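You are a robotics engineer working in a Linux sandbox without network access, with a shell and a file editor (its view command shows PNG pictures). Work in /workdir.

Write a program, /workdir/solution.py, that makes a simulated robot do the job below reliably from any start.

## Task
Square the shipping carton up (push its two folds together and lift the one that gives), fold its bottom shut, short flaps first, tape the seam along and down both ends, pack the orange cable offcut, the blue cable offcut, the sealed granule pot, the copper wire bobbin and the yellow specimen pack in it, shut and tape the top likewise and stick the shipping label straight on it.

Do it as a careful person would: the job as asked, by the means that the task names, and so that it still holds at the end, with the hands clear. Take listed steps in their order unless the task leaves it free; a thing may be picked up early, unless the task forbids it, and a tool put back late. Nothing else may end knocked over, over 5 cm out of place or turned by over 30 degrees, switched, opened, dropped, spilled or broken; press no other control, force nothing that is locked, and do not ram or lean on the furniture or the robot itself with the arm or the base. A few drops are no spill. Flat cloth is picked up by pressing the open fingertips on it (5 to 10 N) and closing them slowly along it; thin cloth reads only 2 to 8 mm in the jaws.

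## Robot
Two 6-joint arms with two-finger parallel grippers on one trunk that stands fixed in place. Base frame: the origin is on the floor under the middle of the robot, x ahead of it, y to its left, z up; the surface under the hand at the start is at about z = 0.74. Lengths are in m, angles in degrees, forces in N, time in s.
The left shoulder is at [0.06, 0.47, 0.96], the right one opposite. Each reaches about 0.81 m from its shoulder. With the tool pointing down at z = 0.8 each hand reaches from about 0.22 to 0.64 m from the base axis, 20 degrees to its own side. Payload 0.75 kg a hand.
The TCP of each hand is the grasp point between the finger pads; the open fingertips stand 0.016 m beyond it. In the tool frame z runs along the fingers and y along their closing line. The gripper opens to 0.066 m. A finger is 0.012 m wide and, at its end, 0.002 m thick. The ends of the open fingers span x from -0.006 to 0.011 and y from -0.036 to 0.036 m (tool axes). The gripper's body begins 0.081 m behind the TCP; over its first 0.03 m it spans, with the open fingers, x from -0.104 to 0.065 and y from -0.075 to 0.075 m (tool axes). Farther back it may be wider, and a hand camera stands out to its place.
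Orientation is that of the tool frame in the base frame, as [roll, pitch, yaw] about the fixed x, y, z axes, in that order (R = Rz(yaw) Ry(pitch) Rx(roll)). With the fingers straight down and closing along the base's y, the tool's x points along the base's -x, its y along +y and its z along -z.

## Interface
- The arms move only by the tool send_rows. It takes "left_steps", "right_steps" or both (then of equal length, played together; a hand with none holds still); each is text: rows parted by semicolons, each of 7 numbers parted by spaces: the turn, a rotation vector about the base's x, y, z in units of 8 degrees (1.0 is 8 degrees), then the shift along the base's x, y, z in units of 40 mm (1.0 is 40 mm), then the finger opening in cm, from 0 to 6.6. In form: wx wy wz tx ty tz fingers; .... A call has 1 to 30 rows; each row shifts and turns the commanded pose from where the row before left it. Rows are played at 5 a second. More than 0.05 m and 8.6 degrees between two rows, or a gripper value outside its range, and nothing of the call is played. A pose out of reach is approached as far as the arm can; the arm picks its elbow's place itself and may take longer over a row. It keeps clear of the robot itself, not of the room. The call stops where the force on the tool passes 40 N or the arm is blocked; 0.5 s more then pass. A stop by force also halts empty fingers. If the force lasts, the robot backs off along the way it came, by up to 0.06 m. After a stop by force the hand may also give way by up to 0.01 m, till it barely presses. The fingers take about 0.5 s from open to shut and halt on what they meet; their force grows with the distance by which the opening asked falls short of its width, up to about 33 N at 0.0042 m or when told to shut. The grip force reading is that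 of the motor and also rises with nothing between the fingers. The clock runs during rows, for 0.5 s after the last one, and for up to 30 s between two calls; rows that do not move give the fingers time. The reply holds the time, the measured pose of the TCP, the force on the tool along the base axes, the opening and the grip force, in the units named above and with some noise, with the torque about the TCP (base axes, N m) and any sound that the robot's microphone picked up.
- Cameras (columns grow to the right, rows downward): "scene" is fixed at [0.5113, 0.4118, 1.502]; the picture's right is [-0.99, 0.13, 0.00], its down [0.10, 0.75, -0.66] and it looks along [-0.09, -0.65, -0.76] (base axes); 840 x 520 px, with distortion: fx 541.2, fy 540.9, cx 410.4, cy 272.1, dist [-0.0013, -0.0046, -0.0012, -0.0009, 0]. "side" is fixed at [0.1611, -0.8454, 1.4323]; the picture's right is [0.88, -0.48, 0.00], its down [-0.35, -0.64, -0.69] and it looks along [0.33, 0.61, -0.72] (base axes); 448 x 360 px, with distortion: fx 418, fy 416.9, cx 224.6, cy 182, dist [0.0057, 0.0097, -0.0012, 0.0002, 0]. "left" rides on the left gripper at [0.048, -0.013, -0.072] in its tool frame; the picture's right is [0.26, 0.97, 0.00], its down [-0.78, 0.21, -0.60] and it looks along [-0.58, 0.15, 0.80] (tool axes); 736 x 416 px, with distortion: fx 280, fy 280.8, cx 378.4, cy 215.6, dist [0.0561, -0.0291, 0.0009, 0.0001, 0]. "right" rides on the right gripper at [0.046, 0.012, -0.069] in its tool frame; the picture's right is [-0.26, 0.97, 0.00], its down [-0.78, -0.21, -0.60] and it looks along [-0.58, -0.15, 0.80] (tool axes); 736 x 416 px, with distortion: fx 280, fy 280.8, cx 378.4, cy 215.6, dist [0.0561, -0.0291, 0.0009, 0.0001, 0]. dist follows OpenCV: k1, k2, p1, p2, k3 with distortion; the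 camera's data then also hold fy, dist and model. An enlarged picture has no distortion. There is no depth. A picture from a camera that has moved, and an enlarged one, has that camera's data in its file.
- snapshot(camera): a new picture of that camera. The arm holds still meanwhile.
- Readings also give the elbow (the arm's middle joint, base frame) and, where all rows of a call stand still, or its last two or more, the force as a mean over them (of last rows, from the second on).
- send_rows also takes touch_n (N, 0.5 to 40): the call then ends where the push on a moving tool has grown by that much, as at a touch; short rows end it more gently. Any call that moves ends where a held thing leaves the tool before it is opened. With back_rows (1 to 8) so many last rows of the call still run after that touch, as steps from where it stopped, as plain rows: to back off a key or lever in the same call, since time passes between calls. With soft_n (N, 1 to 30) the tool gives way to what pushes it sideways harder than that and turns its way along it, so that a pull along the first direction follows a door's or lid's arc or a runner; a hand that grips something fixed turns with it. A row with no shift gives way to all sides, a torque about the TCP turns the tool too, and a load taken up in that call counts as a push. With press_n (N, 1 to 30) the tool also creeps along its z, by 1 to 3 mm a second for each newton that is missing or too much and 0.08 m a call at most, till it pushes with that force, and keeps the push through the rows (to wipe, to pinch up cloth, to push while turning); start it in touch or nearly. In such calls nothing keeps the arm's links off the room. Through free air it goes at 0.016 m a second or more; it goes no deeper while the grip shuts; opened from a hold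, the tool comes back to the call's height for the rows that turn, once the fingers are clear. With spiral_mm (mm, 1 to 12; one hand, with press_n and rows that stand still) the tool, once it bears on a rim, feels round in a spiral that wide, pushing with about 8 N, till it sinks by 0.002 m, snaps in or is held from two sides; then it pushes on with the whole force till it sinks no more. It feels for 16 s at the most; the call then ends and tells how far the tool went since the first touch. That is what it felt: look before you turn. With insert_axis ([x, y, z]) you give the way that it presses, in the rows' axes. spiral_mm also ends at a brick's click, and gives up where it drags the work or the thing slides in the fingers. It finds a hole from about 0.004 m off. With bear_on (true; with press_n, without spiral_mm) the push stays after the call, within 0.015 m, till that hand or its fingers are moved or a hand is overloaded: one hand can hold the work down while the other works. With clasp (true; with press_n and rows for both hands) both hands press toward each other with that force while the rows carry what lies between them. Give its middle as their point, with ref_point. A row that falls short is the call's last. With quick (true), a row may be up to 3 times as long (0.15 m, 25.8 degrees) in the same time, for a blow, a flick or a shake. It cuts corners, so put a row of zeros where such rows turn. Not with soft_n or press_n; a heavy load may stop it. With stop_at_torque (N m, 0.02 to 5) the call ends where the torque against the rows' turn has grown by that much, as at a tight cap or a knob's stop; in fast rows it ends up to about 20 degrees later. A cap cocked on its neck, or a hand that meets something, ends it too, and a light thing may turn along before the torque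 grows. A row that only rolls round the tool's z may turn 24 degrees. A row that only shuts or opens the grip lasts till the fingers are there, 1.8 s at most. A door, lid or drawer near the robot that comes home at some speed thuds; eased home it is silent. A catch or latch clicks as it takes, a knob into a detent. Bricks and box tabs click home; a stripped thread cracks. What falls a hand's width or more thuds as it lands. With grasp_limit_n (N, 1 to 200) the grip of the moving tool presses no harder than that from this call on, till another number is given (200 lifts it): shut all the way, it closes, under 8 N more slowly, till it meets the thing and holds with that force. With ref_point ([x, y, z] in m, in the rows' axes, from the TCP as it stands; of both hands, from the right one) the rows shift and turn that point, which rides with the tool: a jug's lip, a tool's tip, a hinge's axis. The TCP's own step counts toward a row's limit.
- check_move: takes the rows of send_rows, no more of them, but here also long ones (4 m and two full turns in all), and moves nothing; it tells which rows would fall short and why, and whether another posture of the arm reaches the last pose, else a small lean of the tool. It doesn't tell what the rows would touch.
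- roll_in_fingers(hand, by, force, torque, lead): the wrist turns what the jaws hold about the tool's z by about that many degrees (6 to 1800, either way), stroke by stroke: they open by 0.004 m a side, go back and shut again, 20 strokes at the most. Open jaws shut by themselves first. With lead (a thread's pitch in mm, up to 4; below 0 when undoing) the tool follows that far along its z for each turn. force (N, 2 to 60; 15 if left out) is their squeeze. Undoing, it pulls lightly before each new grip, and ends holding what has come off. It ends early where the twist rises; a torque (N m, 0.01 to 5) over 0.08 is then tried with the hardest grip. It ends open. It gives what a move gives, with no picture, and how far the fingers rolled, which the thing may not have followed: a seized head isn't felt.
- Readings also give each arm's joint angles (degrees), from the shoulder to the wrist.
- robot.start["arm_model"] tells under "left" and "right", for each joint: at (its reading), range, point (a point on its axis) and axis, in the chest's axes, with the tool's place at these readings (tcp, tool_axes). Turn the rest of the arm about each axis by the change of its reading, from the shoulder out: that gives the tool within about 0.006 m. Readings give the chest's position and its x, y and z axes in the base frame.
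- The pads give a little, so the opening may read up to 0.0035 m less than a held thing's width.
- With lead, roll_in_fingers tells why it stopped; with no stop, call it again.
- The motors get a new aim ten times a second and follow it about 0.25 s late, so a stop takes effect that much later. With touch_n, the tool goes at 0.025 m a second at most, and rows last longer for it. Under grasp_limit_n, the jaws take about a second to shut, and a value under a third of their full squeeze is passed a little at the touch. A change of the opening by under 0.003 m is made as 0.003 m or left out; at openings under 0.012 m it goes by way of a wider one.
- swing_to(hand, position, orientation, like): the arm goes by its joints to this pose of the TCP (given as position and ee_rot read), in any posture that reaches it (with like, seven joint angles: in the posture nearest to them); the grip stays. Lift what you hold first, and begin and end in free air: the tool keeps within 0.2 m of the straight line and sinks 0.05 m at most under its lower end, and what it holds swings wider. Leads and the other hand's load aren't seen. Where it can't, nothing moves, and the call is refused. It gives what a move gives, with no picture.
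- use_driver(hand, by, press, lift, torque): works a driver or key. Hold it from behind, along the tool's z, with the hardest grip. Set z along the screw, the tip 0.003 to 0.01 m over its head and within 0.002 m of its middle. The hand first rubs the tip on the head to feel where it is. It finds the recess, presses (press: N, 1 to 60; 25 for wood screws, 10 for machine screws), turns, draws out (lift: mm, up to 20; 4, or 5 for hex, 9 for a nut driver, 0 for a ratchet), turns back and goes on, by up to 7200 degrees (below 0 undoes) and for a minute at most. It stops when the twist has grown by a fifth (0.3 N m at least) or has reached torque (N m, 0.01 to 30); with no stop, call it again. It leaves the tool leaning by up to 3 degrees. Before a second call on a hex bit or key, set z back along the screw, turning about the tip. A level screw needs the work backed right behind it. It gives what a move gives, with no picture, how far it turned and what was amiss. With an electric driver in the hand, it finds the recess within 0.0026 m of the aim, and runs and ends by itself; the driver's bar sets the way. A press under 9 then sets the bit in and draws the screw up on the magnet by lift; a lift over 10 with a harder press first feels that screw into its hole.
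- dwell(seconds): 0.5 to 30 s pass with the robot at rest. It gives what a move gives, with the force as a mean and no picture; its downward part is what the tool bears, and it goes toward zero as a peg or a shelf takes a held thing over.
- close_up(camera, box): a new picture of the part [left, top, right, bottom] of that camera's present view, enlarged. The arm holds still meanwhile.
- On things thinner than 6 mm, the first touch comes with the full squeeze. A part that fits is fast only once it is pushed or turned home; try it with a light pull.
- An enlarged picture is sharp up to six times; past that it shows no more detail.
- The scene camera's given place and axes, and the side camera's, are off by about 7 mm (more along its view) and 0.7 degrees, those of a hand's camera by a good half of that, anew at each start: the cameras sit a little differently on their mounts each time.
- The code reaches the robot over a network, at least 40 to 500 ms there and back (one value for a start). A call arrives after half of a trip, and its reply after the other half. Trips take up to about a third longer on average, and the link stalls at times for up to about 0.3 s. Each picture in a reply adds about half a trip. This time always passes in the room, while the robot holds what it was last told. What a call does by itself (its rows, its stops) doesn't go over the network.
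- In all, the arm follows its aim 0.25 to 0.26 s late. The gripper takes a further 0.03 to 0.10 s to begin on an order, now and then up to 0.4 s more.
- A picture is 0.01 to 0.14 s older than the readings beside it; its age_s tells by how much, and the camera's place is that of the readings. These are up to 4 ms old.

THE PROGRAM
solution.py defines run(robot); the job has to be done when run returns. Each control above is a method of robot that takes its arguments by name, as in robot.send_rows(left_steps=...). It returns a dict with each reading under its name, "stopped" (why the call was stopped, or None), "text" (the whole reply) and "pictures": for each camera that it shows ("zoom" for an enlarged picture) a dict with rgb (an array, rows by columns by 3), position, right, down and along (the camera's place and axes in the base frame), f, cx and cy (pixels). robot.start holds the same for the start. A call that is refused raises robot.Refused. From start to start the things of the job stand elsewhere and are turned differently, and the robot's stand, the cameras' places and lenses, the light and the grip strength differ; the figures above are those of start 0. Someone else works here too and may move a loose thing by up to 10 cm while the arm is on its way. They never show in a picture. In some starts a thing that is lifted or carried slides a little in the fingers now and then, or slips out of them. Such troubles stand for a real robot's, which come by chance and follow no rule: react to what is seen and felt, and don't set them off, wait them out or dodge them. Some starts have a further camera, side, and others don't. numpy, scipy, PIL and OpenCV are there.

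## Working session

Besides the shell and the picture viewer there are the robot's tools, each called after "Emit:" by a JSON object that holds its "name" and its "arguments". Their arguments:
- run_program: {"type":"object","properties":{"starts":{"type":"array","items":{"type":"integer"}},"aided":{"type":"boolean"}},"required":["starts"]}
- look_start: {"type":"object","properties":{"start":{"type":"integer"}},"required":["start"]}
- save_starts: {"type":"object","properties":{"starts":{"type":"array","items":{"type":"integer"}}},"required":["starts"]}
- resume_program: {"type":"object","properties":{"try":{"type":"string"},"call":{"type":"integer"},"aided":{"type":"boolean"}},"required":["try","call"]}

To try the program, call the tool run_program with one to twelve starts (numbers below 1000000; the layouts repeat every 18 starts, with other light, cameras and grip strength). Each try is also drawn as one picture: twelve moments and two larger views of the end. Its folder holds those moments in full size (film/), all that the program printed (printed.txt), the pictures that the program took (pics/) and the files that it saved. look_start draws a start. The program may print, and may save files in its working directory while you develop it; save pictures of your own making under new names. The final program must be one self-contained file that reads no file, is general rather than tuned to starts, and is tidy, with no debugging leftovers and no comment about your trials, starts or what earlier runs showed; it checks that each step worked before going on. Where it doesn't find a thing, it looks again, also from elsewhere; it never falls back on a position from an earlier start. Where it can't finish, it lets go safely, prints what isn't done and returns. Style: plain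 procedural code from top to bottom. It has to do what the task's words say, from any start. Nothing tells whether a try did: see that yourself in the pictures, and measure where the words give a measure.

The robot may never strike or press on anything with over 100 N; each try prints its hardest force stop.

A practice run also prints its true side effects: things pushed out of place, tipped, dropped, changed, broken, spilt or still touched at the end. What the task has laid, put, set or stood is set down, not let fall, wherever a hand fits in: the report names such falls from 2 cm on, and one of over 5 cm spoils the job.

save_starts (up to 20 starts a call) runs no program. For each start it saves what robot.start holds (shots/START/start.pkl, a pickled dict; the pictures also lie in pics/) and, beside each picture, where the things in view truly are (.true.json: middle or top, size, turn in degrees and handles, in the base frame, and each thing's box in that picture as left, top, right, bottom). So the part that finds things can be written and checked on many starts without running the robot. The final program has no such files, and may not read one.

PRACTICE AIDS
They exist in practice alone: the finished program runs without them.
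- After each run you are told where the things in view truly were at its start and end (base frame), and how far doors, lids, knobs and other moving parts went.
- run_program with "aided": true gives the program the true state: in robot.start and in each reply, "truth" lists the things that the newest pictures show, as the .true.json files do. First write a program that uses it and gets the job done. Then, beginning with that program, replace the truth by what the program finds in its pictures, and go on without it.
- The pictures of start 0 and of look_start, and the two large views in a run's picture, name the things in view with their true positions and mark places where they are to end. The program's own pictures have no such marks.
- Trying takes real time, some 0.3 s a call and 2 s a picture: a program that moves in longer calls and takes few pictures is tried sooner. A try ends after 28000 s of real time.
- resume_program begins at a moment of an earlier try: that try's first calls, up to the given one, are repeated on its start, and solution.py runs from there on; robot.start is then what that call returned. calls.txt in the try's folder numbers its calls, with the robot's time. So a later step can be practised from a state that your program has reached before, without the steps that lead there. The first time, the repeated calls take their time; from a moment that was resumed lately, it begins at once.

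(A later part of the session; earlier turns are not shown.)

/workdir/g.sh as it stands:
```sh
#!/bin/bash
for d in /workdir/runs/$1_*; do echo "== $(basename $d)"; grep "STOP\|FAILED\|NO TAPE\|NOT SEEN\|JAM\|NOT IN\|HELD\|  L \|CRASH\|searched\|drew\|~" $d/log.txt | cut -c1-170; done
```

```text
truly, at the start (base frame, m): shipping carton middle [0.481, -0.288, 0.742], turned -113.0 degrees; orange cable offcut middle [0.377, -0.091, 0.754], turned 2.0 degrees; shipping carton inside top [0.44, -0.271, 0.828], turned -113.0 degrees; blue cable offcut middle [0.392, -0.041, 0.752], turned 3.0 degrees; sealed granule pot middle [0.384, 0.129, 0.76], turned 117.0 degrees; copper wire bobbin middle [0.349, 0.033, 0.758], turned -153.0 degrees; yellow specimen pack middle [0.56, 0.094, 0.754], turned -129.0 degrees; shipping label middle [0.56, -0.05, 0.815], turned -90.0 degrees; shipping carton back bottom flap middle [0.329, -0.409, 0.752], turned to 0.0 degrees (shut 90.0, open 0.0); shipping carton back wall middle [0.415, -0.445, 0.752], turned to 178.0 degrees (shut 90.0, open 0.0); shipping carton front bottom flap middle [0.395, -0.252, 0.742], turned to 0.0 degrees (shut 90.0, open 0.0); shipping carton right bottom flap middle [0.319, -0.442, 0.745], turned to -0.0 degrees (shut 90.0, open 0.0); shipping carton right wall middle [0.402, -0.477, 0.745], turned to 2.0 degrees (shut 90.0, open 0.0); shipping carton left bottom flap middle [0.412, -0.221, 0.749], turned to 0.0 degrees (shut 90.0, open 0.0); shipping carton left wall middle [0.495, -0.256, 0.749], turned to 2.0 degrees (shut 90.0, open 0.0); shipping carton back top flap middle [0.502, -0.481, 0.752], turned to 0.0 degrees (shut 90.0, open 0.0)
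truly, at the end (base frame, m): shipping carton middle [0.433, -0.103, 0.792], turned -49.0 degrees; orange cable offcut middle [0.388, -0.106, 0.761], turned 130.0 degrees; shipping carton inside top [0.368, -0.159, 0.748], turned -49.0 degrees; blue cable offcut middle [0.309, -0.177, 0.759], turned -54.0 degrees; sealed granule pot middle [0.361, -0.166, 0.763], turned 5.0 degrees; copper wire bobbin middle [0.369, -0.164, 0.801], turned 96.0 degrees; yellow specimen pack middle [0.318, -0.104, 0.761], turned 41.0 degrees; shipping label middle [0.382, -0.113, 0.845], turned -141.0 degrees; red tape gun middle [0.462, -0.733, 0.769], turned 15.0 degrees; shipping carton right top flap middle [0.419, -0.22, 0.839], turned to 90.4 degrees (shut 90.0, open 0.0); shipping carton back top flap middle [0.336, -0.189, 0.843], turned to 89.9 degrees (shut 90.0, open 0.0); shipping carton back wall middle [0.303, -0.217, 0.792], turned to 90.6 degrees (shut 90.0, open 0.0)
truly, parts that move: shipping carton back bottom flap turns from 90 (shut) to 0 (open) degrees: 0 at the start, 0 to 90.3 on the way, 90 at the end; shipping carton back wall turns from 90 (shut) to 0 (open) degrees: 178 at the start, 45 to 178 on the way, 90.6 at the end; shipping carton front bottom flap turns from 90 (shut) to 0 (open) degrees: 0 at the start, 0 to 90.3 on the way, 90 at the end; shipping carton right bottom flap turns from 90 (shut) to 0 (open) degrees: -0 at the start, -32.4 to 149 on the way, 89.7 at the end; shipping carton right wall turns from 90 (shut) to 0 (open) degrees: 2 at the start, 2 to 135 on the way, 89.4 at the end; shipping carton left bottom flap turns from 90 (shut) to 0 (open) degrees: 0 at the start, -28.3 to 144.2 on the way, 89.7 at the end; shipping carton left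 wall turns from 90 (shut) to 0 (open) degrees: 2 at the start, 2 to 135 on the way, 89.4 at the end; shipping carton back top flap turns from 90 (shut) to 0 (open) degrees: 0 at the start, -8.7 to 90.3 on the way, 89.9 at the end

start 235: the program ran to its end; ended at 1327 s after 593 calls; force stops 0; side effects: none; picture: runs/124_start235/film.png
truly, at the start (base frame, m): shipping carton middle [0.389, -0.181, 0.742], turned -105.0 degrees; orange cable offcut middle [0.298, 0.011, 0.754], turned 7.0 degrees; shipping carton inside top [0.346, -0.169, 0.828], turned -105.0 degrees; blue cable offcut middle [0.325, 0.07, 0.752], turned 0.0 degrees; sealed granule pot middle [0.375, 0.131, 0.76], turned -124.0 degrees; copper wire bobbin middle [0.285, 0.27, 0.758], turned 134.0 degrees; yellow specimen pack middle [0.433, 0.266, 0.754], turned -154.0 degrees; shipping label middle [0.55, 0.076, 0.815], turned -113.0 degrees; shipping carton left wall middle [0.398, -0.147, 0.749], turned to 2.0 degrees (shut 90.0, open 0.0); shipping carton left bottom flap middle [0.312, -0.123, 0.749], turned to 0.0 degrees (shut 90.0, open 0.0); shipping carton front bottom flap middle [0.298, -0.156, 0.742], turned to 0.0 degrees (shut 90.0, open 0.0); shipping carton left top flap middle [0.485, -0.171, 0.749], turned to 0.0 degrees (shut 90.0, open 0.0); shipping carton front top flap middle [0.479, -0.206, 0.742], turned to 0.0 degrees (shut 90.0, open 0.0); shipping carton back wall middle [0.344, -0.345, 0.752], turned to 178.0 degrees (shut 90.0, open 0.0); shipping carton back bottom flap middle [0.253, -0.32, 0.752], turned to 0.0 degrees (shut 90.0, open 0.0); shipping carton back top flap middle [0.434, -0.37, 0.752], turned to 0.0 degrees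 (shut 90.0, open 0.0)
truly, at the end (base frame, m): shipping carton middle [0.418, -0.111, 0.792], turned -50.0 degrees; orange cable offcut middle [0.372, -0.116, 0.761], turned -53.0 degrees; shipping carton inside top [0.351, -0.167, 0.748], turned -50.0 degrees; blue cable offcut middle [0.292, -0.18, 0.759], turned -52.0 degrees; sealed granule pot middle [0.346, -0.174, 0.763], turned 125.0 degrees; copper wire bobbin middle [0.347, -0.176, 0.801], turned 23.0 degrees; yellow specimen pack middle [0.3, -0.115, 0.761], turned -139.0 degrees; shipping label middle [0.364, -0.121, 0.845], turned -143.0 degrees; red tape gun middle [0.458, -0.596, 0.769], turned 30.0 degrees; shipping carton right top flap middle [0.401, -0.228, 0.839], turned to 90.6 degrees (shut 90.0, open 0.0); shipping carton back top flap middle [0.318, -0.195, 0.843], turned to 89.9 degrees (shut 90.0, open 0.0); shipping carton back wall middle [0.284, -0.223, 0.792], turned to 90.3 degrees (shut 90.0, open 0.0); shipping carton right wall middle [0.429, -0.261, 0.792], turned to 89.7 degrees (shut 90.0, open 0.0)
truly, parts that move: shipping carton left wall turns from 90 (shut) to 0 (open) degrees: 2 at the start, 2 to 135 on the way, 89.7 at the end; shipping carton left bottom flap turns from 90 (shut) to 0 (open) degrees: 0 at the start, -28.8 to 144.5 on the way, 89.7 at the end; shipping carton front bottom flap turns from 90 (shut) to 0 (open) degrees: 0 at the start, 0 to 90.3 on the way, 90 at the end; shipping carton left top flap turns from 90 (shut) to 0 (open) degrees: 0 at the start, -28.3 to 137 on the way, 90.1 at the end; shipping carton front top flap turns from 90 (shut) to 0 (open) degrees: 0 at the start, -3.8 to 90.3 on the way, 90.3 at the end; shipping carton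 back wall turns from 90 (shut) to 0 (open) degrees: 178 at the start, 45 to 178 on the way, 90.3 at the end; shipping carton back bottom flap turns from 90 (shut) to 0 (open) degrees: 0 at the start, 0 to 90.3 on the way, 90 at the end; shipping carton back top flap turns from 90 (shut) to 0 (open) degrees: 0 at the start, -7.3 to 90.3 on the way, 89.9 at the end

start 236: the program ran to its end; ended at 1547 s after 603 calls; force stops 0; side effects: none; picture: runs/124_start236/film.png
truly, at the start (base frame, m): shipping carton middle [0.476, -0.221, 0.742], turned -99.0 degrees; orange cable offcut middle [0.349, -0.041, 0.754], turned 7.0 degrees; shipping carton inside top [0.432, -0.214, 0.828], turned -99.0 degrees; blue cable offcut middle [0.353, 0.02, 0.752], turned 5.0 degrees; sealed granule pot middle [0.468, 0.098, 0.76], turned 3.0 degrees; copper wire bobbin middle [0.467, 0.171, 0.758], turned 147.0 degrees; yellow specimen pack middle [0.343, 0.176, 0.754], turned 54.0 degrees; shipping label middle [0.567, 0.013, 0.815], turned -97.0 degrees; shipping carton front bottom flap middle [0.383, -0.206, 0.742], turned to 0.0 degrees (shut 90.0, open 0.0); shipping carton back bottom flap middle [0.357, -0.374, 0.752], turned to 0.0 degrees (shut 90.0, open 0.0); shipping carton left bottom flap middle [0.392, -0.172, 0.749], turned to 0.0 degrees (shut 90.0, open 0.0); shipping carton back wall middle [0.449, -0.389, 0.752], turned to 178.0 degrees (shut 90.0, open 0.0); shipping carton left wall middle [0.481, -0.186, 0.749], turned to 2.0 degrees (shut 90.0, open 0.0); shipping carton right bottom flap middle [0.355, -0.409, 0.745], turned to -0.0 degrees (shut 90.0, open 0.0); shipping carton right wall middle [0.444, -0.424,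 0.745], turned to 2.0 degrees (shut 90.0, open 0.0); shipping carton front top flap middle [0.568, -0.235, 0.742], turned to 0.0 degrees (shut 90.0, open 0.0)
truly, at the end (base frame, m): shipping carton middle [0.436, -0.097, 0.792], turned -49.0 degrees; orange cable offcut middle [0.391, -0.106, 0.761], turned -49.0 degrees; shipping carton inside top [0.371, -0.154, 0.748], turned -49.0 degrees; blue cable offcut middle [0.317, -0.173, 0.759], turned -50.0 degrees; sealed granule pot middle [0.371, -0.162, 0.763], turned -108.0 degrees; copper wire bobbin middle [0.369, -0.166, 0.801], turned 37.0 degrees; yellow specimen pack middle [0.322, -0.106, 0.761], turned 42.0 degrees; shipping label middle [0.39, -0.106, 0.845], turned -137.0 degrees; red tape gun middle [0.535, -0.592, 0.769], turned 4.0 degrees; shipping carton back top flap middle [0.339, -0.184, 0.843], turned to 89.9 degrees (shut 90.0, open 0.0); shipping carton right top flap middle [0.423, -0.214, 0.838], turned to 90.9 degrees (shut 90.0, open 0.0); shipping carton back wall middle [0.306, -0.212, 0.792], turned to 90.3 degrees (shut 90.0, open 0.0)
truly, parts that move: shipping carton front bottom flap turns from 90 (shut) to 0 (open) degrees: 0 at the start, 0 to 90.3 on the way, 90 at the end; shipping carton back bottom flap turns from 90 (shut) to 0 (open) degrees: 0 at the start, 0 to 90.3 on the way, 90 at the end; shipping carton left bottom flap turns from 90 (shut) to 0 (open) degrees: 0 at the start, -29.3 to 144.2 on the way, 89.7 at the end; shipping carton back wall turns from 90 (shut) to 0 (open) degrees: 178 at the start, 45 to 178 on the way, 90.3 at the end; shipping carton left wall turns from 90 (shut) to 0 (open) degrees: 2 at the start, 2 to 135 on the way, 89.7 at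 the end; shipping carton right bottom flap turns from 90 (shut) to 0 (open) degrees: -0 at the start, -32.5 to 146.7 on the way, 89.7 at the end; shipping carton right wall turns from 90 (shut) to 0 (open) degrees: 2 at the start, 2 to 135 on the way, 89.7 at the end; shipping carton front top flap turns from 90 (shut) to 0 (open) degrees: 0 at the start, -2.5 to 90.3 on the way, 90.3 at the end

start 237: the program ran to its end; ended at 815 s after 403 calls; force stops 0; side effects: none; picture: runs/124_start237/film.png
truly, at the start (base frame, m): shipping carton middle [0.362, -0.08, 0.742], turned -89.0 degrees; orange cable offcut middle [0.452, 0.087, 0.754], turned 176.0 degrees; shipping carton inside top [0.317, -0.08, 0.828], turned -89.0 degrees; blue cable offcut middle [0.359, 0.176, 0.752], turned 23.0 degrees; sealed granule pot middle [0.311, 0.283, 0.76], turned 16.0 degrees; copper wire bobbin middle [0.636, 0.252, 0.758], turned 179.0 degrees; yellow specimen pack middle [0.434, 0.341, 0.754], turned 131.0 degrees; shipping label middle [0.594, 0.145, 0.815], turned -104.0 degrees; shipping carton left wall middle [0.362, -0.045, 0.749], turned to 2.0 degrees (shut 90.0, open 0.0); shipping carton left bottom flap middle [0.272, -0.046, 0.749], turned to 0.0 degrees (shut 90.0, open 0.0); shipping carton front bottom flap middle [0.268, -0.081, 0.742], turned to 0.0 degrees (shut 90.0, open 0.0); shipping carton back wall middle [0.364, -0.25, 0.752], turned to 178.0 degrees (shut 90.0, open 0.0); shipping carton left top flap middle [0.452, -0.044, 0.749], turned to 0.0 degrees (shut 90.0, open 0.0); shipping carton front top flap middle [0.456, -0.079, 0.742], turned to 0.0 degrees (shut 90.0, open 0.0); shipping carton back bottom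 flap middle [0.27, -0.251, 0.752], turned to 0.0 degrees (shut 90.0, open 0.0); shipping carton back top flap middle [0.457, -0.249, 0.752], turned to 0.0 degrees (shut 90.0, open 0.0)
truly, at the end (base frame, m): shipping carton middle [0.481, -0.18, 0.792], turned -90.0 degrees; orange cable offcut middle [0.437, -0.149, 0.761], turned 90.0 degrees; shipping carton inside top [0.394, -0.18, 0.748], turned -90.0 degrees; blue cable offcut middle [0.302, 0.061, 0.752], turned 83.0 degrees; sealed granule pot middle [0.311, 0.283, 0.76], turned 16.0 degrees; copper wire bobbin middle [0.636, 0.252, 0.758], turned 179.0 degrees; yellow specimen pack middle [0.434, 0.341, 0.754], turned 131.0 degrees; shipping label middle [0.594, 0.145, 0.815], turned -104.0 degrees; shipping carton right top flap middle [0.394, -0.301, 0.882], turned to 0.0 degrees (shut 90.0, open 0.0); shipping carton right wall middle [0.394, -0.301, 0.792], turned to 91.0 degrees (shut 90.0, open 0.0); shipping carton back top flap middle [0.308, -0.177, 0.886], turned to 1.0 degrees (shut 90.0, open 0.0); shipping carton left top flap middle [0.394, -0.057, 0.882], turned to -0.0 degrees (shut 90.0, open 0.0)
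truly, parts that move: shipping carton left wall turns from 90 (shut) to 0 (open) degrees: 2 at the start, 2 to 135 on the way, 91 at the end; shipping carton left bottom flap turns from 90 (shut) to 0 (open) degrees: 0 at the start, -27.3 to 144.2 on the way, 89.8 at the end; shipping carton front bottom flap turns from 90 (shut) to 0 (open) degrees: 0 at the start, 0 to 90.3 on the way, 90.1 at the end; shipping carton back wall turns from 90 (shut) to 0 (open) degrees: 178 at the start, 45 to 178 on the way, 89 at the end; shipping carton left top flap turns from 90 (shut) to 0 (open) degrees: 0 at the start, 0 to 0 on the way, -0 at the end; shipping carton front top flap turns from 90 (shut) to 0 (open) degrees: 0 at the start, -2.7 to 0.7 on the way, -0.7 at the end; shipping carton back bottom flap turns from 90 (shut) to 0 (open) degrees: 0 at the start, 0 to 90.3 on the way, 90.1 at the end; shipping carton back top flap turns from 90 (shut) to 0 (open) degrees: 0 at the start, 0 to 1.2 on the way, 1 at the end

start 241: the program ran to its end; ended at 1358 s after 629 calls; force stops 0; side effects: none; picture: runs/124_start241/film.png
truly, at the start (base frame, m): shipping carton middle [0.439, -0.29, 0.742], turned -89.0 degrees; orange cable offcut middle [0.369, 0.113, 0.754], turned -89.0 degrees; shipping carton inside top [0.395, -0.291, 0.828], turned -89.0 degrees; blue cable offcut middle [0.449, -0.012, 0.752], turned -10.0 degrees; sealed granule pot middle [0.495, 0.064, 0.76], turned 109.0 degrees; copper wire bobbin middle [0.409, -0.092, 0.758], turned 73.0 degrees; yellow specimen pack middle [0.644, 0.076, 0.754], turned 4.0 degrees; shipping label middle [0.599, -0.072, 0.815], turned -92.0 degrees; shipping carton front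 bottom flap middle [0.345, -0.291, 0.742], turned to 0.0 degrees (shut 90.0, open 0.0); shipping carton left bottom flap middle [0.349, -0.256, 0.749], turned to 0.0 degrees (shut 90.0, open 0.0); shipping carton back bottom flap middle [0.347, -0.461, 0.752], turned to 0.0 degrees (shut 90.0, open 0.0); shipping carton left wall middle [0.439, -0.255, 0.749], turned to 2.0 degrees (shut 90.0, open 0.0); shipping carton back wall middle [0.441, -0.46, 0.752], turned to 178.0 degrees (shut 90.0, open 0.0); shipping carton right bottom flap middle [0.352, -0.496, 0.745], turned to -0.0 degrees (shut 90.0, open 0.0); shipping carton right wall middle [0.442, -0.495, 0.745], turned to 2.0 degrees (shut 90.0, open 0.0); shipping carton left top flap middle [0.529, -0.254, 0.749], turned to 0.0 degrees (shut 90.0, open 0.0)
truly, at the end (base frame, m): shipping carton middle [0.447, -0.103, 0.792], turned -49.0 degrees; orange cable offcut middle [0.407, -0.106, 0.761], turned -49.0 degrees; shipping carton inside top [0.382, -0.16, 0.748], turned -49.0 degrees; blue cable offcut middle [0.326, -0.176, 0.759], turned -49.0 degrees; copper wire bobbin middle [0.384, -0.164, 0.801], turned -32.0 degrees; yellow specimen pack middle [0.333, -0.11, 0.761], turned 44.0 degrees; shipping label middle [0.395, -0.116, 0.845], turned -139.0 degrees; shipping carton back top flap middle [0.35, -0.189, 0.843], turned to 90.0 degrees (shut 90.0, open 0.0); shipping carton right top flap middle [0.434, -0.219, 0.838], turned to 92.0 degrees (shut 90.0, open 0.0); red tape gun middle [0.525, -0.719, 0.769], turned 22.0 degrees; shipping carton back wall middle [0.317, -0.217, 0.792], turned to 90.4 degrees (shut 90.0, open 0.0)
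truly, parts that move: shipping carton front bottom flap turns from 90 (shut) to 0 (open) degrees: 0 at the start, 0 to 90.3 on the way, 90 at the end; shipping carton left bottom flap turns from 90 (shut) to 0 (open) degrees: 0 at the start, -28.4 to 144.9 on the way, 89.7 at the end; shipping carton back bottom flap turns from 90 (shut) to 0 (open) degrees: 0 at the start, 0 to 90.3 on the way, 90 at the end; shipping carton left wall turns from 90 (shut) to 0 (open) degrees: 2 at the start, 2 to 135 on the way, 89.6 at the end; shipping carton back wall turns from 90 (shut) to 0 (open) degrees: 178 at the start, 45 to 178 on the way, 90.4 at the end; shipping carton right bottom flap turns from 90 (shut) to 0 (open) degrees: -0 at the start, -33.2 to 148.9 on the way, 89.7 at the end; shipping carton right wall turns from 90 (shut) to 0 (open) degrees: 2 at the start, 2 to 135 on the way, 89.6 at the end; shipping carton left top flap turns from 90 (shut) to 0 (open) degrees: 0 at the start, -25.5 to 137 on the way, 90.2 at the end

start 242: the program ran to its end; ended at 81 s after 37 calls; force stops 0; side effects: none; picture: runs/124_start242/film.png
truly, at the start (base frame, m): orange cable offcut middle [0.353, -0.02, 0.754], turned 29.0 degrees; shipping carton inside top [0.382, -0.28, 0.828], turned -70.0 degrees; blue cable offcut middle [0.502, 0.194, 0.752], turned 162.0 degrees; sealed granule pot middle [0.309, 0.091, 0.76], turned 156.0 degrees; copper wire bobbin middle [0.39, 0.097, 0.758], turned -88.0 degrees; yellow specimen pack middle [0.547, 0.108, 0.754], turned -70.0 degrees; shipping label middle [0.556, -0.01, 0.815], turned -91.0 degrees; spindle tube middle [0.5, 0.75, 0.788], turned -90.0 degrees; shipping carton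 left bottom flap middle [0.328, -0.262, 0.749], turned to 0.0 degrees (shut 90.0, open 0.0); shipping carton left wall middle [0.412, -0.231, 0.749], turned to 2.0 degrees (shut 90.0, open 0.0); shipping carton front bottom flap middle [0.336, -0.296, 0.742], turned to 0.0 degrees (shut 90.0, open 0.0); drum stave middle [0.461, 0.833, 0.792], turned 180.0 degrees; drum stave middle [0.503, 0.833, 0.792], turned 180.0 degrees; shipping carton left top flap middle [0.497, -0.2, 0.749], turned to 0.0 degrees (shut 90.0, open 0.0); shipping carton front top flap middle [0.512, -0.232, 0.742], turned to 0.0 degrees (shut 90.0, open 0.0); drum stave middle [0.545, 0.833, 0.792], turned 180.0 degrees
truly, at the end (base frame, m): shipping carton middle [0.424, -0.264, 0.742], turned -70.0 degrees; orange cable offcut middle [0.353, -0.02, 0.754], turned 29.0 degrees; shipping carton inside top [0.382, -0.28, 0.828], turned -70.0 degrees; blue cable offcut middle [0.502, 0.194, 0.752], turned 162.0 degrees; sealed granule pot middle [0.309, 0.091, 0.76], turned 156.0 degrees; copper wire bobbin middle [0.39, 0.097, 0.758], turned -88.0 degrees; yellow specimen pack middle [0.547, 0.108, 0.754], turned -70.0 degrees; shipping label middle [0.556, -0.01, 0.815], turned -91.0 degrees; shipping carton back bottom flap middle [0.394, -0.456, 0.752], turned to 0.0 degrees (shut 90.0, open 0.0); shipping carton right bottom flap middle [0.41, -0.488, 0.745], turned to -0.0 degrees (shut 90.0, open 0.0); red tape gun middle [0.466, -0.626, 0.769], turned 19.0 degrees; shipping carton back wall middle [0.483, -0.424, 0.752], turned to 178.0 degrees (shut 90.0, open 0.0); shipping carton right wall middle [0.495, -0.457, 0.745], turned to 2.0 degrees (shut 90.0, open 0.0); shipping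 carton front bottom flap middle [0.336, -0.296, 0.742], turned to 0.0 degrees (shut 90.0, open 0.0); shipping carton left bottom flap middle [0.328, -0.262, 0.749], turned to 0.0 degrees (shut 90.0, open 0.0)
truly, parts that move: shipping carton left bottom flap turns from 90 (shut) to 0 (open) degrees: 0 at the start, 0 to 0 on the way, 0 at the end; shipping carton left wall turns from 90 (shut) to 0 (open) degrees: 2 at the start, 2 to 2 on the way, 2 at the end; shipping carton front bottom flap turns from 90 (shut) to 0 (open) degrees: 0 at the start, 0 to 0 on the way, 0 at the end; shipping carton left top flap turns from 90 (shut) to 0 (open) degrees: 0 at the start, 0 to 0 on the way, 0 at the end; shipping carton front top flap turns from 90 (shut) to 0 (open) degrees: 0 at the start, 0 to 0 on the way, 0 at the end; shipping carton back bottom flap turns from 90 (shut) to 0 (open) degrees: 0 at the start, 0 to 0 on the way, 0 at the end; shipping carton right bottom flap turns from 90 (shut) to 0 (open) degrees: -0 at the start, -0 to -0 on the way, -0 at the end; shipping carton back wall turns from 90 (shut) to 0 (open) degrees: 178 at the start, 178 to 178 on the way, 178 at the end
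```

```bash
cd /workdir; ./g.sh 124 | cut -c1-150 | grep -v "~ [0-9]* \(rip, \)*snap" | awk '/^==/{c=0} c++<16'; cat runs/124_start242/log.txt | cut -c1-200; tail -32 runs/124_start237/log.txt | cut -c1-170
```

```text
== 124_start193
  STOP 284 ['touch:253', 'put_in:1777'] right: row 2 (row 2: joint 6 at its end; short by 0.004 m and 1.0 degrees)
  HELD 573 (-63, 90) 1 3 2 20 9 59/66
   L [0.34, -0.147, 0.845] off -2.0 tilt 0 [0.844, 0.845]
== 124_start221
  HELD 575 (-63, 90) 1 1 2 30 15 55/81
   L [0.358, -0.104, 0.845] off -1.0 tilt 0 [0.844, 0.845]
== 124_start230
  STOP 276 ['travel:777', 'set_down:982'] stopped in row 4 (left hand): the held thing left the tool; the commanded pose is now the 
  searched orange cable offcut
  HELD 592 (-63, 90) -3 2 1 35 18 57/77
   L [0.392, -0.118, 0.845] off -1.0 tilt 0 [0.844, 0.845]
== 124_start234
  HELD 584 (-63, 90) 0 2 3 32 17 57/78
   L [0.382, -0.113, 0.845] off -2.0 tilt 0 [0.844, 0.845]
== 124_start235
  HELD 569 (-63, 90) -2 2 3 22 10 69/83
   L [0.364, -0.121, 0.845] off -3.0 tilt 0 [0.844, 0.845]
== 124_start236
  HELD 579 (-63, 90) -3 4 -2 17 7 65/69
   L [0.39, -0.106, 0.845] off 2.0 tilt 0 [0.844, 0.845]
== 124_start237
FAILED pblue 400 the blue cable offcut could not be packed
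== 124_start238
    ~ 359 thud
  NOT IN 361 sealed granule pot
  HELD 582 (-63, 90) -1 2 3 21 9 62/67
   L [0.373, -0.111, 0.845] off -2.0 tilt 0 [0.844, 0.845]
== 124_start240
    ~ 359 thud
  NOT IN 362 blue cable offcut
FAILED pblue 367 the blue cable offcut could not be packed
== 124_start241
  drew 451 left yellow specimen pack
  HELD 605 (-63, 90) 2 4 2 35 18 50/81
   L [0.395, -0.116, 0.845] off 0.0 tilt 0 [0.844, 0.845]
== 124_start242
FAILED opened 34 the yellow specimen pack is out of reach
== 124_start243
    ~ 296 thud
  NOT IN 298 orange cable offcut
  STOP 411 ['put_in:1773', 'put_in:2143'] stopped in row 11 (right hand): F passed its limit at 54 N (the readings are from after th
  STOP 412 ['put_in:1782', 'put_in:2143'] stopped in row 3 (right hand): F passed its limit at 49 N (the readings are from after the
  NOT IN 420 sealed granule pot
  STOP 421 ['travel:777', 'set_down:982'] right: row 21 (row 21: the arm would meet the other arm; short by 0.006 m and 4.0 degrees)
  STOP 422 ['travel:777', 'set_down:982'] right: row 1 (row 1: the arm would meet the other arm; short by 0.011 m and 5.0 degrees)
  STOP 424 ['travel:777', 'set_down:982'] right: row 13 (row 13: the arm would meet the other arm; short by 0.018 m and 2.0 degrees)
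    ~ 427 thud
  STOP 428 ['let_go:946', 'set_down:988'] right: row 3 (row 3: the arm would meet the other arm; short by 0.016 m and 0.0 degrees)
  STOP 486 ['put_in:1773', 'put_in:2143'] stopped in row 11 (right hand): F passed its limit at 49 N (the readings are from after th
  STOP 487 ['put_in:1782', 'put_in:2143'] stopped in row 3 (right hand): F passed its limit at 50 N (the readings are from after the
  NOT IN 495 sealed granule pot
  STOP 496 ['travel:777', 'set_down:982'] right: row 21 (row 21: the arm would meet the other arm; short by 0.006 m and 5.0 degrees)
  STOP 497 ['travel:777', 'set_down:982'] right: row 1 (row 1: the arm would meet the other arm; short by 0.017 m and 1.0 degrees)
layout None
  edge 0.258 leaflet None
MARK survey call 29 t= 68.5
  ROOM 33 ('left', 'yellow specimen pack') False
  ROOM 34 ('right', 'yellow specimen pack') False
FAILED opened 34 the yellow specimen pack is out of reach
  BOX 229 bottom up 394 -180 -91 1 87 88 92 90 297/321
   T  C(306 -180 876) yaw-91 W=91 bb=90 fb=90 lb=90 rb=90
  BOX 248 upright 399 -180 -90 0 2 4 -2 0 237/277
   T  C(485 -181 792) yaw-90 W=91 fb=90 rb=90
MARK upright call 251 t= 582.6
  [260] take left orange cab True tilt 0 gap 27.6
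  set left 364 60 -3 True
    touched right 369 59 770 F 2 2 -1
  [278] take right orange cab False tilt 9 gap 43.8
  [287] take left orange cab True tilt 0 gap 27.2
  set left 364 60 -2 True
  [304] take right orange cab True tilt 9 gap 28.0
  BOX 308 upright 398 -176 -91 0 3 4 -2 1 88/97
   T  C(485 -181 792) yaw-90 W=91 lb=90
MARK porange call 318 t= 698.1
  [326] take left blue cable True tilt 0 gap 24.8
  set left 304 60 82 True
    touched right 304 57 761 F -3 -10 -1
  [343] take right blue cable False tilt 9 gap 39.6
    touched right 303 56 761 F 4 12 -2
  [354] take right blue cable False tilt 9 gap 39.6
    touched right 305 56 757 F 5 10 -3
  [363] take right blue cable False tilt 9 gap 39.6
    touched right 304 58 758 F 2 3 -1
  [372] take right blue cable False tilt 9 gap 39.6
    touched right 305 61 757 F -1 -4 -2
  [381] take right blue cable False tilt 9 gap 39.6
    touched right 307 58 755 F 0 0 -1
  [390] take right blue cable False tilt 9 gap 39.6
    touched right 307 58 760 F 3 8 -2
  [400] take right blue cable False tilt 9 gap 39.6
FAILED pblue 400 the blue cable offcut could not be packed
```

```bash
cd /workdir; awk '($1>=272 && $1<=279)||($1>=298 && $1<=305)||($1>=336 && $1<=364)' runs/124_start237/trace.txt | cut -c1-190; grep -c . runs/124_start237/calls.txt; sed -n '341,342p' runs/124_start237/calls.txt | cut -c1-400; ls runs/124_start237/pics | tail -5
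```

```text
273 t621 travel:777<take:959<take:2138 r(370 52 791) e(0 -4 -1) F(-9 -14 2) g43.8
274 t621 settle:263<take:961<take:2138 r(369 57 790) e(-1 1 -1) F(-11 -16 2) g43.8
275 t623 touch:253<take:962<take:2138 r(370 59 783) e(0 1 -2) F(-10 -16 1) g43.8
276 t624 touch:253<take:962<take:2138 r(369 59 770) e(0 -2 0) F(2 2 -1) g43.8 STOP stopped in row 4 (right hand): the force on the tool changed by as muc
277 t625 grip:243<let_go:945<take:970 r(371 62 771) e(1 1 1) F(-11 -16 1) g43.8
278 t627 let_go:946<take:970<take:2138 r(373 52 840) e(4 0 0) F(1 1 -5) g43.8
279 t632 travel:777<pack:1807 r(274 -545 1081) e(4 4 17) F(-5 3 -6) g65.8
299 t662 travel:777<take:959<take:2138 r(368 52 787) e(0 -3 -5) F(2 3 3) g43.8
300 t662 settle:263<take:961<take:2138 r(369 54 790) e(0 -1 -1) F(-8 -14 1) g43.8
301 t663 touch:253<take:962<take:2138 r(370 57 788) e(1 2 3) F(-6 -9 2) g43.8
302 t666 touch:253<take:962<take:2138 r(368 61 747) e(-1 -1 1) F(-10 -15 4) g43.8
303 t668 grip:243<take:964<take:2138 r(368 63 747) e(-1 1 1) F(-4 -7 3) g28.0
304 t669 take:966<take:2138<pack:1811 r(367 62 772) e(-2 0 -4) F(-2 0 -6) g28.0
336 t733 travel:777<look_from:810<take:953 r(277 19 866) e(-2 -3 -8) F(0 3 4) g65.6
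338 t735 travel:777<take:959<take:2138 r(300 59 785) e(0 -4 -6) F(1 4 4) g39.6
339 t736 settle:263<take:961<take:2138 r(299 63 790) e(-1 1 0) F(-7 -16 1) g39.6
340 t737 touch:253<take:962<take:2138 r(301 62 783) e(1 -1 -1) F(-1 -2 2) g39.6
341 t739 touch:253<take:962<take:2138 r(304 57 761) e(2 -2 0) F(-3 -10 -1) g39.6 STOP stopped in row 7 (right hand): the force on the tool changed by as muc
342 t741 grip:243<let_go:945<take:970 r(307 65 767) e(5 6 5) F(-7 -18 1) g39.6
343 t742 let_go:946<take:970<take:2138 r(296 69 835) e(3 9 5) F(-1 -2 -6) g39.6
344 t743 travel:777<pack:1810 l(269 300 1060) e(-1 0 -4) F(-3 2 0) g65.8
345 t744 travel:777<look_from:810<take:953 r(286 36 883) e(4 11 9) F(6 16 0) g65.6
347 t745 travel:777<take:959<take:2138 r(301 53 788) e(2 -6 -3) F(-6 -15 1) g39.6
348 t746 settle:263<take:961<take:2138 r(297 61 789) e(-3 1 -1) F(-7 -17 1) g39.6
349 t747 settle:263<take:961<take:2138 r(301 59 787) e(1 -1 -3) F(6 17 -2) g39.6
350 t748 settle:263<take:961<take:2138 r(300 62 794) e(0 2 3) F(-1 -1 -5) g39.6
351 t749 touch:253<take:962<take:2138 r(301 62 789) e(0 2 4) F(2 3 3) g39.6
352 t751 touch:253<take:962<take:2138 r(303 56 761) e(0 -1 0) F(4 12 -2) g39.6 STOP stopped in row 8 (right hand): the force on the tool changed by as muc
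353 t752 grip:243<let_go:945<take:970 r(304 58 761) e(1 0 0) F(-4 -8 2) g39.6
354 t754 let_go:946<take:970<take:2138 r(294 64 832) e(-1 5 1) F(-1 -1 -5) g39.6
355 t755 travel:777<pack:1810 l(270 300 1066) e(0 0 2) F(1 -1 -4) g65.8
356 t756 travel:777<look_from:810<take:953 r(281 28 879) e(0 6 5) F(6 15 0) g65.6
358 t758 travel:777<take:959<take:2138 r(301 58 787) e(1 -3 -4) F(2 4 3) g39.6
359 t758 settle:263<take:961<take:2138 r(297 62 790) e(-3 0 0) F(-5 -12 -1) g39.6
360 t759 touch:253<take:962<take:2138 r(300 62 787) e(2 0 2) F(1 3 4) g39.6
361 t762 touch:253<take:962<take:2138 r(305 56 757) e(2 -4 0) F(5 10 -3) g39.6 STOP stopped in row 8 (right hand): the force on the tool changed by as muc
362 t763 grip:243<let_go:945<take:970 r(306 57 756) e(3 -3 0) F(-6 -13 2) g39.6
363 t764 let_go:946<take:970<take:2138 r(296 64 827) e(3 2 1) F(0 -2 -5) g39.6
364 t765 travel:777<pack:1810 l(269 301 1063) e(-1 0 -1) F(2 -1 3) g65.8
403
341 739.5 s send_rows
342 741.0 s send_rows
429_right.png
439_right.json
439_right.png
447_scene.json
447_scene.png
```

```bash
cd /workdir; grep -h "touched\|False tilt" runs/124_*/log.txt | grep -B1 "False tilt" | grep -v "^--" | cut -c1-100 | head -40; cat dev/vt.py | head -30; cat dev/rp.py
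```

```text
    touched right 377 -276 758 F -1 -1 2
  [314] take right blue cable False tilt 0 gap 40.0
  [317] take right blue cable False tilt 0 gap 66.1
    touched left 388 354 747 F -1 0 4
  [266] take left orange cab False tilt 0 gap 44.2
  [268] take left orange cab False tilt 0 gap 66.0
    touched right 369 59 770 F 2 2 -1
  [278] take right orange cab False tilt 9 gap 43.8
    touched right 304 57 761 F -3 -10 -1
  [343] take right blue cable False tilt 9 gap 39.6
    touched right 303 56 761 F 4 12 -2
  [354] take right blue cable False tilt 9 gap 39.6
    touched right 305 56 757 F 5 10 -3
  [363] take right blue cable False tilt 9 gap 39.6
    touched right 304 58 758 F 2 3 -1
  [372] take right blue cable False tilt 9 gap 39.6
    touched right 305 61 757 F -1 -4 -2
  [381] take right blue cable False tilt 9 gap 39.6
    touched right 307 58 755 F 0 0 -1
  [390] take right blue cable False tilt 9 gap 39.6
    touched right 307 58 760 F 3 8 -2
  [400] take right blue cable False tilt 9 gap 39.6
    touched left 363 377 749 F -1 0 7
  [321] take right blue cable False tilt 0 gap 65.5
  [324] take right blue cable False tilt 9 gap 65.5
  [327] take right blue cable False tilt 0 gap 65.5
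  [330] take right blue cable False tilt 9 gap 65.5
  [333] take right blue cable False tilt 0 gap 65.5
    touched right 442 -234 755 F 2 2 0
  [344] take right blue cable False tilt 0 gap 66.0
    touched left 278 231 748 F 1 0 0
  [284] take right orange cab False tilt 0 gap 66.0
    touched right 292 -86 943 F -3 -6 -4
  [431] take right sealed gra False tilt 0 gap 65.6
# offline test bench for the vision code
import sys,pickle,glob,os,json,time; sys.path.insert(0,'/workdir')
import lib
for _f in sorted(glob.glob('/workdir/src/[a-y]_*.py')): exec(compile(open(_f).read(),_f,'exec'))
np.set_printoptions(precision=2,suppress=True,linewidth=200)
def reset(): S.clear(); S.update(error={h:np.zeros(15) for h in HANDS},grey={},fingers={},eye={},at={},clouds={},load={},packed=[])
def img(v): return np.clip(v['rgb']*160,0,255).astype(np.uint8)[:,:,::-1].copy()
def draw(v,shape,im=None,col=(0,255,0)):
    im=img(v) if im is None else im
    for colour,parts in shape:
        c=project(v,np.concatenate(parts)); i,j,t,p,n=outline(v,c,[len(q) for q in parts],2.5)
        for q in p: cv2.circle(im,tuple(np.int32(q*16)),16,col,-1,cv2.LINE_AA,4)
    return im
def topview(v,x0,x1,y0,y1,z,res):
    g=np.stack(np.meshgrid(np.arange(y1,y0,-res),np.arange(x1,x0,-res)),-1)[...,::-1]; P=np.concatenate([g,np.full(g.shape[:2]+(1,),z)],-1)
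    return cv2.remap(img(v),np.float32(project(v,P)),None,cv2.INTER_CUBIC)
def load44(s):
    reset(); d=f'/workdir/runs/044_start{s}'; T=[t for t in pickle.load(open(d+'/truth.pkl','rb')) if t['name']=='shipping carton'][0]; V=[]
    for f,(h,r,cam,sl) in zip([f for f in sorted(glob.glob(d+'/pics/*[t].png')) if '/000' not in f],pickle.load(open(d+'/rec.pkl','rb'))):
        S['reply']=r; V.append(view_of(h,lib.loadpic(f)))
    return V,T
def loadrun(d,tags=None):
    """views of a run, with the calibration they had (or the last one)"""
    reset(); d=sorted(glob.glob('/workdir/runs/'+d+'*'))[0]; L=pickle.load(open(d+'/looks.pkl','rb')); V=[]
    fs=sorted([f for f in glob.glob(d+'/pics/*.png') if '/000' not in f and 'zoom' not in f],key=lambda s:int(os.path.basename(s).split('_')[0]))
    js=[(f,json.load(open(f[:-4]+'.json'))['position']) for f in fs]
    for l in L:
        k=[i for i,(f,p) in enumerate(js) if f.endswith(l['camera']+'.png') and np.abs(A(p)-l['at']).max()<2e-4]
        if not k: continue
        f=js.pop(k[0])[0]; S['reply']=l['reply']; S['grey'].update(l['grey']); S['error']=l['error']
# rebuild the state of an unaided run from its pictures
exec(open('/workdir/dev/vt.py').read())
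def replay(run,start):
    global FILES,EYE
    st=pickle.load(open(f'/workdir/shots/{start}/start.pkl','rb')); S.clear()
    class Rb: pass
    rb=Rb(); rb.start=st; begin(rb); S['reply']=dict(st); EYE={}
    for h in HANDS:
        p,R=reading(h); pic=st['pictures'][h]; EYE[h]=((A(pic['position'])-p)@R, R.T@A([pic[k] for k in('right','down','along')]).T)
    FILES=sorted([f for f in glob.glob(f'/workdir/runs/{run}_start{start}/pics/*.png') if '/000' not in f])
def vw(f):
    if isinstance(f,int): f=[g for g in FILES if os.path.basename(g).startswith('%03d_'%f)][0]
    h='left' if 'left' in f else 'right'; pic=lib.loadpic(f); R=A([pic[k] for k in('right','down','along')]).T@EYE[h][1].T
    U,_,Vt=np.linalg.svd(R); R=U@Vt
    S['reply'].update({h+'_position':pic['position']-R@EYE[h][0],h+'_ee_rot':Rotation.from_matrix(R).as_euler('xyz',degrees=True),h+'_finger_gap':0.066})
    v=view_of(h,pic); v['file']=os.path.basename(f); return v
def offline_survey():
    global travel,look_from,search,SV
    it=iter(FILES); SV=[]
    keep=travel,look_from,search
    travel=lambda **k:None
    def look_from(h,*a):
        SV.append(vw(next(it))); return SV[-1]
    search=lambda n:print('search',n)
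    survey(); travel,look_from,search=keep
```

```bash
cd /workdir; grep -n "touch(" src/[a-z]_*.py | cut -c1-140; sed -n '1773p;1782p' solution.py; awk '($1>=405 && $1<=414)' runs/124_start243/trace.txt | cut -c1-190; sed -n '/MARK upright/,/NOT IN 420/p' runs/124_start243/log.txt | cut -c1-130;  sed -n '/MARK porange/,$p' runs/124_start240/log.txt | cut -c1-130; sed -n '/MARK upright/,/MARK pcopper/p' runs/124_start238/log.txt | cut -c1-130
```

```text
src/a_motion.py:250:def touch(hand, d, force=8):
src/f_items.py:71:    touch(hand, p - above, 12)
src/f_items.py:93:        touch(hand, -Z * 0.033, 12)
src/f_items.py:96:        touch(hand, -Z * 0.25, 12)
src/j_tape.py:56:        if not touch("right", 0.05 * R[:, 2], 12):
src/k_pack.py:37:            touch("right", -Z * 0.015, 12)
            move("right", point, step=0.008, turn=3)
        move("right", between, over, step=0.02)
405 t992 put_in:1782<put_in:2143<pack:1812 r(386 -212 970) e(3 3 -2) F(1 1 -5) g39.8
406 t993 travel:777<put_in:1765<put_in:2143 r(367 -209 971) e(2 5 -1) F(7 7 1) g39.8
407 t994 travel:777<sees_carton:1156<see_carton:1166 l(325 17 1019) e(0 0 -5) F(0 0 4) g66.0
409 t997 put_in:1770<put_in:2143<pack:1812 r(363 -220 897) e(0 -5 2) F(1 0 3) g39.8
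410 t998 settle:263<put_in:1771<put_in:2143 r(363 -213 897) e(0 2 1) F(-5 -6 -1) g39.8
411 t1001 put_in:1773<put_in:2143<pack:1812 r(366 -216 842) e(0 0 0) F(0 -1 -1) g39.8 STOP stopped in row 11 (right hand): the force on the tool passed its limit
412 t1003 put_in:1782<put_in:2143<pack:1812 r(367 -215 842) e(0 0 0) F(0 -1 2) g39.8 STOP stopped in row 3 (right hand): the force on the tool passed its limit 
413 t1004 travel:777<put_in:1765<put_in:2143 r(391 -214 968) e(4 2 -4) F(0 1 -5) g39.8
414 t1005 travel:777<sees_carton:1156<see_carton:1166 l(325 16 1026) e(1 0 3) F(2 -1 -4) g66.0
MARK upright call 263 t= 685.1
  [272] take left orange cab True tilt 0 gap 27.2
  set left 316 0 41 True
  [284] take right orange cab False tilt 0 gap 66.0
  [293] take right orange cab True tilt 0 gap 26.9
    ~ 296 thud
  FORCED drop orange cable offcut 385 -187 960
  NOT IN 298 orange cable offcut
  FELL IN 318 orange cable offcut True
MARK porange call 319 t= 801.8
  [327] take left blue cable True tilt 0 gap 23.5
    touched left 315 6 740 F 2 -3 3
  set left 316 0 39 True
  [343] take right blue cable True tilt 0 gap 23.5
  BOX 347 upright 375 -213 -91 0 4 1 -3 2 126/148
   T  C(460 -216 792) yaw-90 W=90 lb=90
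MARK pblue call 357 t= 886.4
  [365] take left sealed gra True tilt 0 gap 40.5
  set left 296 0 -89 True
  [381] take right sealed gra True tilt 0 gap 39.8
  BOX 385 upright 372 -213 -92 0 6 1 -4 2 129/153
   T  C(460 -216 793) yaw-91 W=90 fb=90 bt=-2
  BOX 393 upright 373 -215 -92 0 8 0 -2 2 119/135
   T  C(460 -216 793) yaw-91 W=90 bb=90
  BOX 401 upright 374 -215 -92 0 10 0 -3 1 130/151
   T  C(460 -216 793) yaw-91 W=90 fb=90
  BOX 408 upright 372 -215 -92 0 10 -1 -2 2 132/155
   T  C(461 -216 793) yaw-91 W=90 bb=90
  STOP 411 ['put_in:1773', 'put_in:2143'] stopped in row 11 (right hand): F passed its limit at 54 N (the readings are from after 
  STOP 412 ['put_in:1782', 'put_in:2143'] stopped in row 3 (right hand): F passed its limit at 49 N (the readings are from after t
  BOX 415 upright 376 -216 -91 0 12 0 -1 2 131/154
   T  C(461 -216 793) yaw-91 W=90 fb=90 bt=2
  NOT IN 420 sealed granule pot
MARK porange call 303 t= 761.3
  [311] take left blue cable True tilt 0 gap 23.5
  set left 324 20 -72 True
  [321] take right blue cable False tilt 0 gap 65.5
  [324] take right blue cable False tilt 9 gap 65.5
  [327] take right blue cable False tilt 0 gap 65.5
  [330] take right blue cable False tilt 9 gap 65.5
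  [333] take right blue cable False tilt 0 gap 65.5
  [341] take left blue cable True tilt 9 gap 25.1
  set left 324 20 -72 True
  [357] take right blue cable True tilt 0 gap 23.7
    ~ 359 thud
  FORCED drop blue cable offcut 328 -15 960
  NOT IN 362 blue cable offcut
  FELL IN 367 blue cable offcut False
FAILED pblue 367 the blue cable offcut could not be packed
MARK upright call 253 t= 593.3
  [262] take left orange cab True tilt 0 gap 27.4
  set left 300 0 -121 True
  [279] take right orange cab True tilt 0 gap 27.4
  FORCED slide orange cable offcut
  BOX 283 upright 395 -213 -89 0 3 3 -2 2 77/84
   T  C(481 -213 792) yaw-89 W=88 fb=90 lb=90
MARK porange call 293 t= 675.1
  [301] take left blue cable True tilt 0 gap 24.9
    touched left 299 3 744 F -2 3 0
  set left 300 0 56 True
  [317] take right blue cable True tilt 0 gap 23.5
  BOX 321 upright 393 -211 -88 0 4 3 -2 2 91/96
   T  C(478 -209 792) yaw-88 W=88 lb=90
    touched right 338 -187 753 F 0 0 3
MARK pblue call 330 t= 754.0
  [339] take left sealed gra True tilt 0 gap 39.8
  set left 300 0 -90 True
  [356] take right sealed gra True tilt 0 gap 40.4
    ~ 359 thud
  FORCED drop sealed granule pot 398 -207 981
  NOT IN 361 sealed granule pot
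  FELL IN 382 sealed granule pot True
MARK psealed call 383 t= 846.0
  [392] take left copper wir True tilt 0 gap 41.8
  set left 300 0 36 True
  [411] take right copper wir True tilt 0 gap 43.5
  BOX 415 upright 389 -213 -88 0 5 3 -2 3 82/86
   T  C(474 -210 792) yaw-89 W=88 fb=90
MARK pcopper call 425 t= 920.5
```

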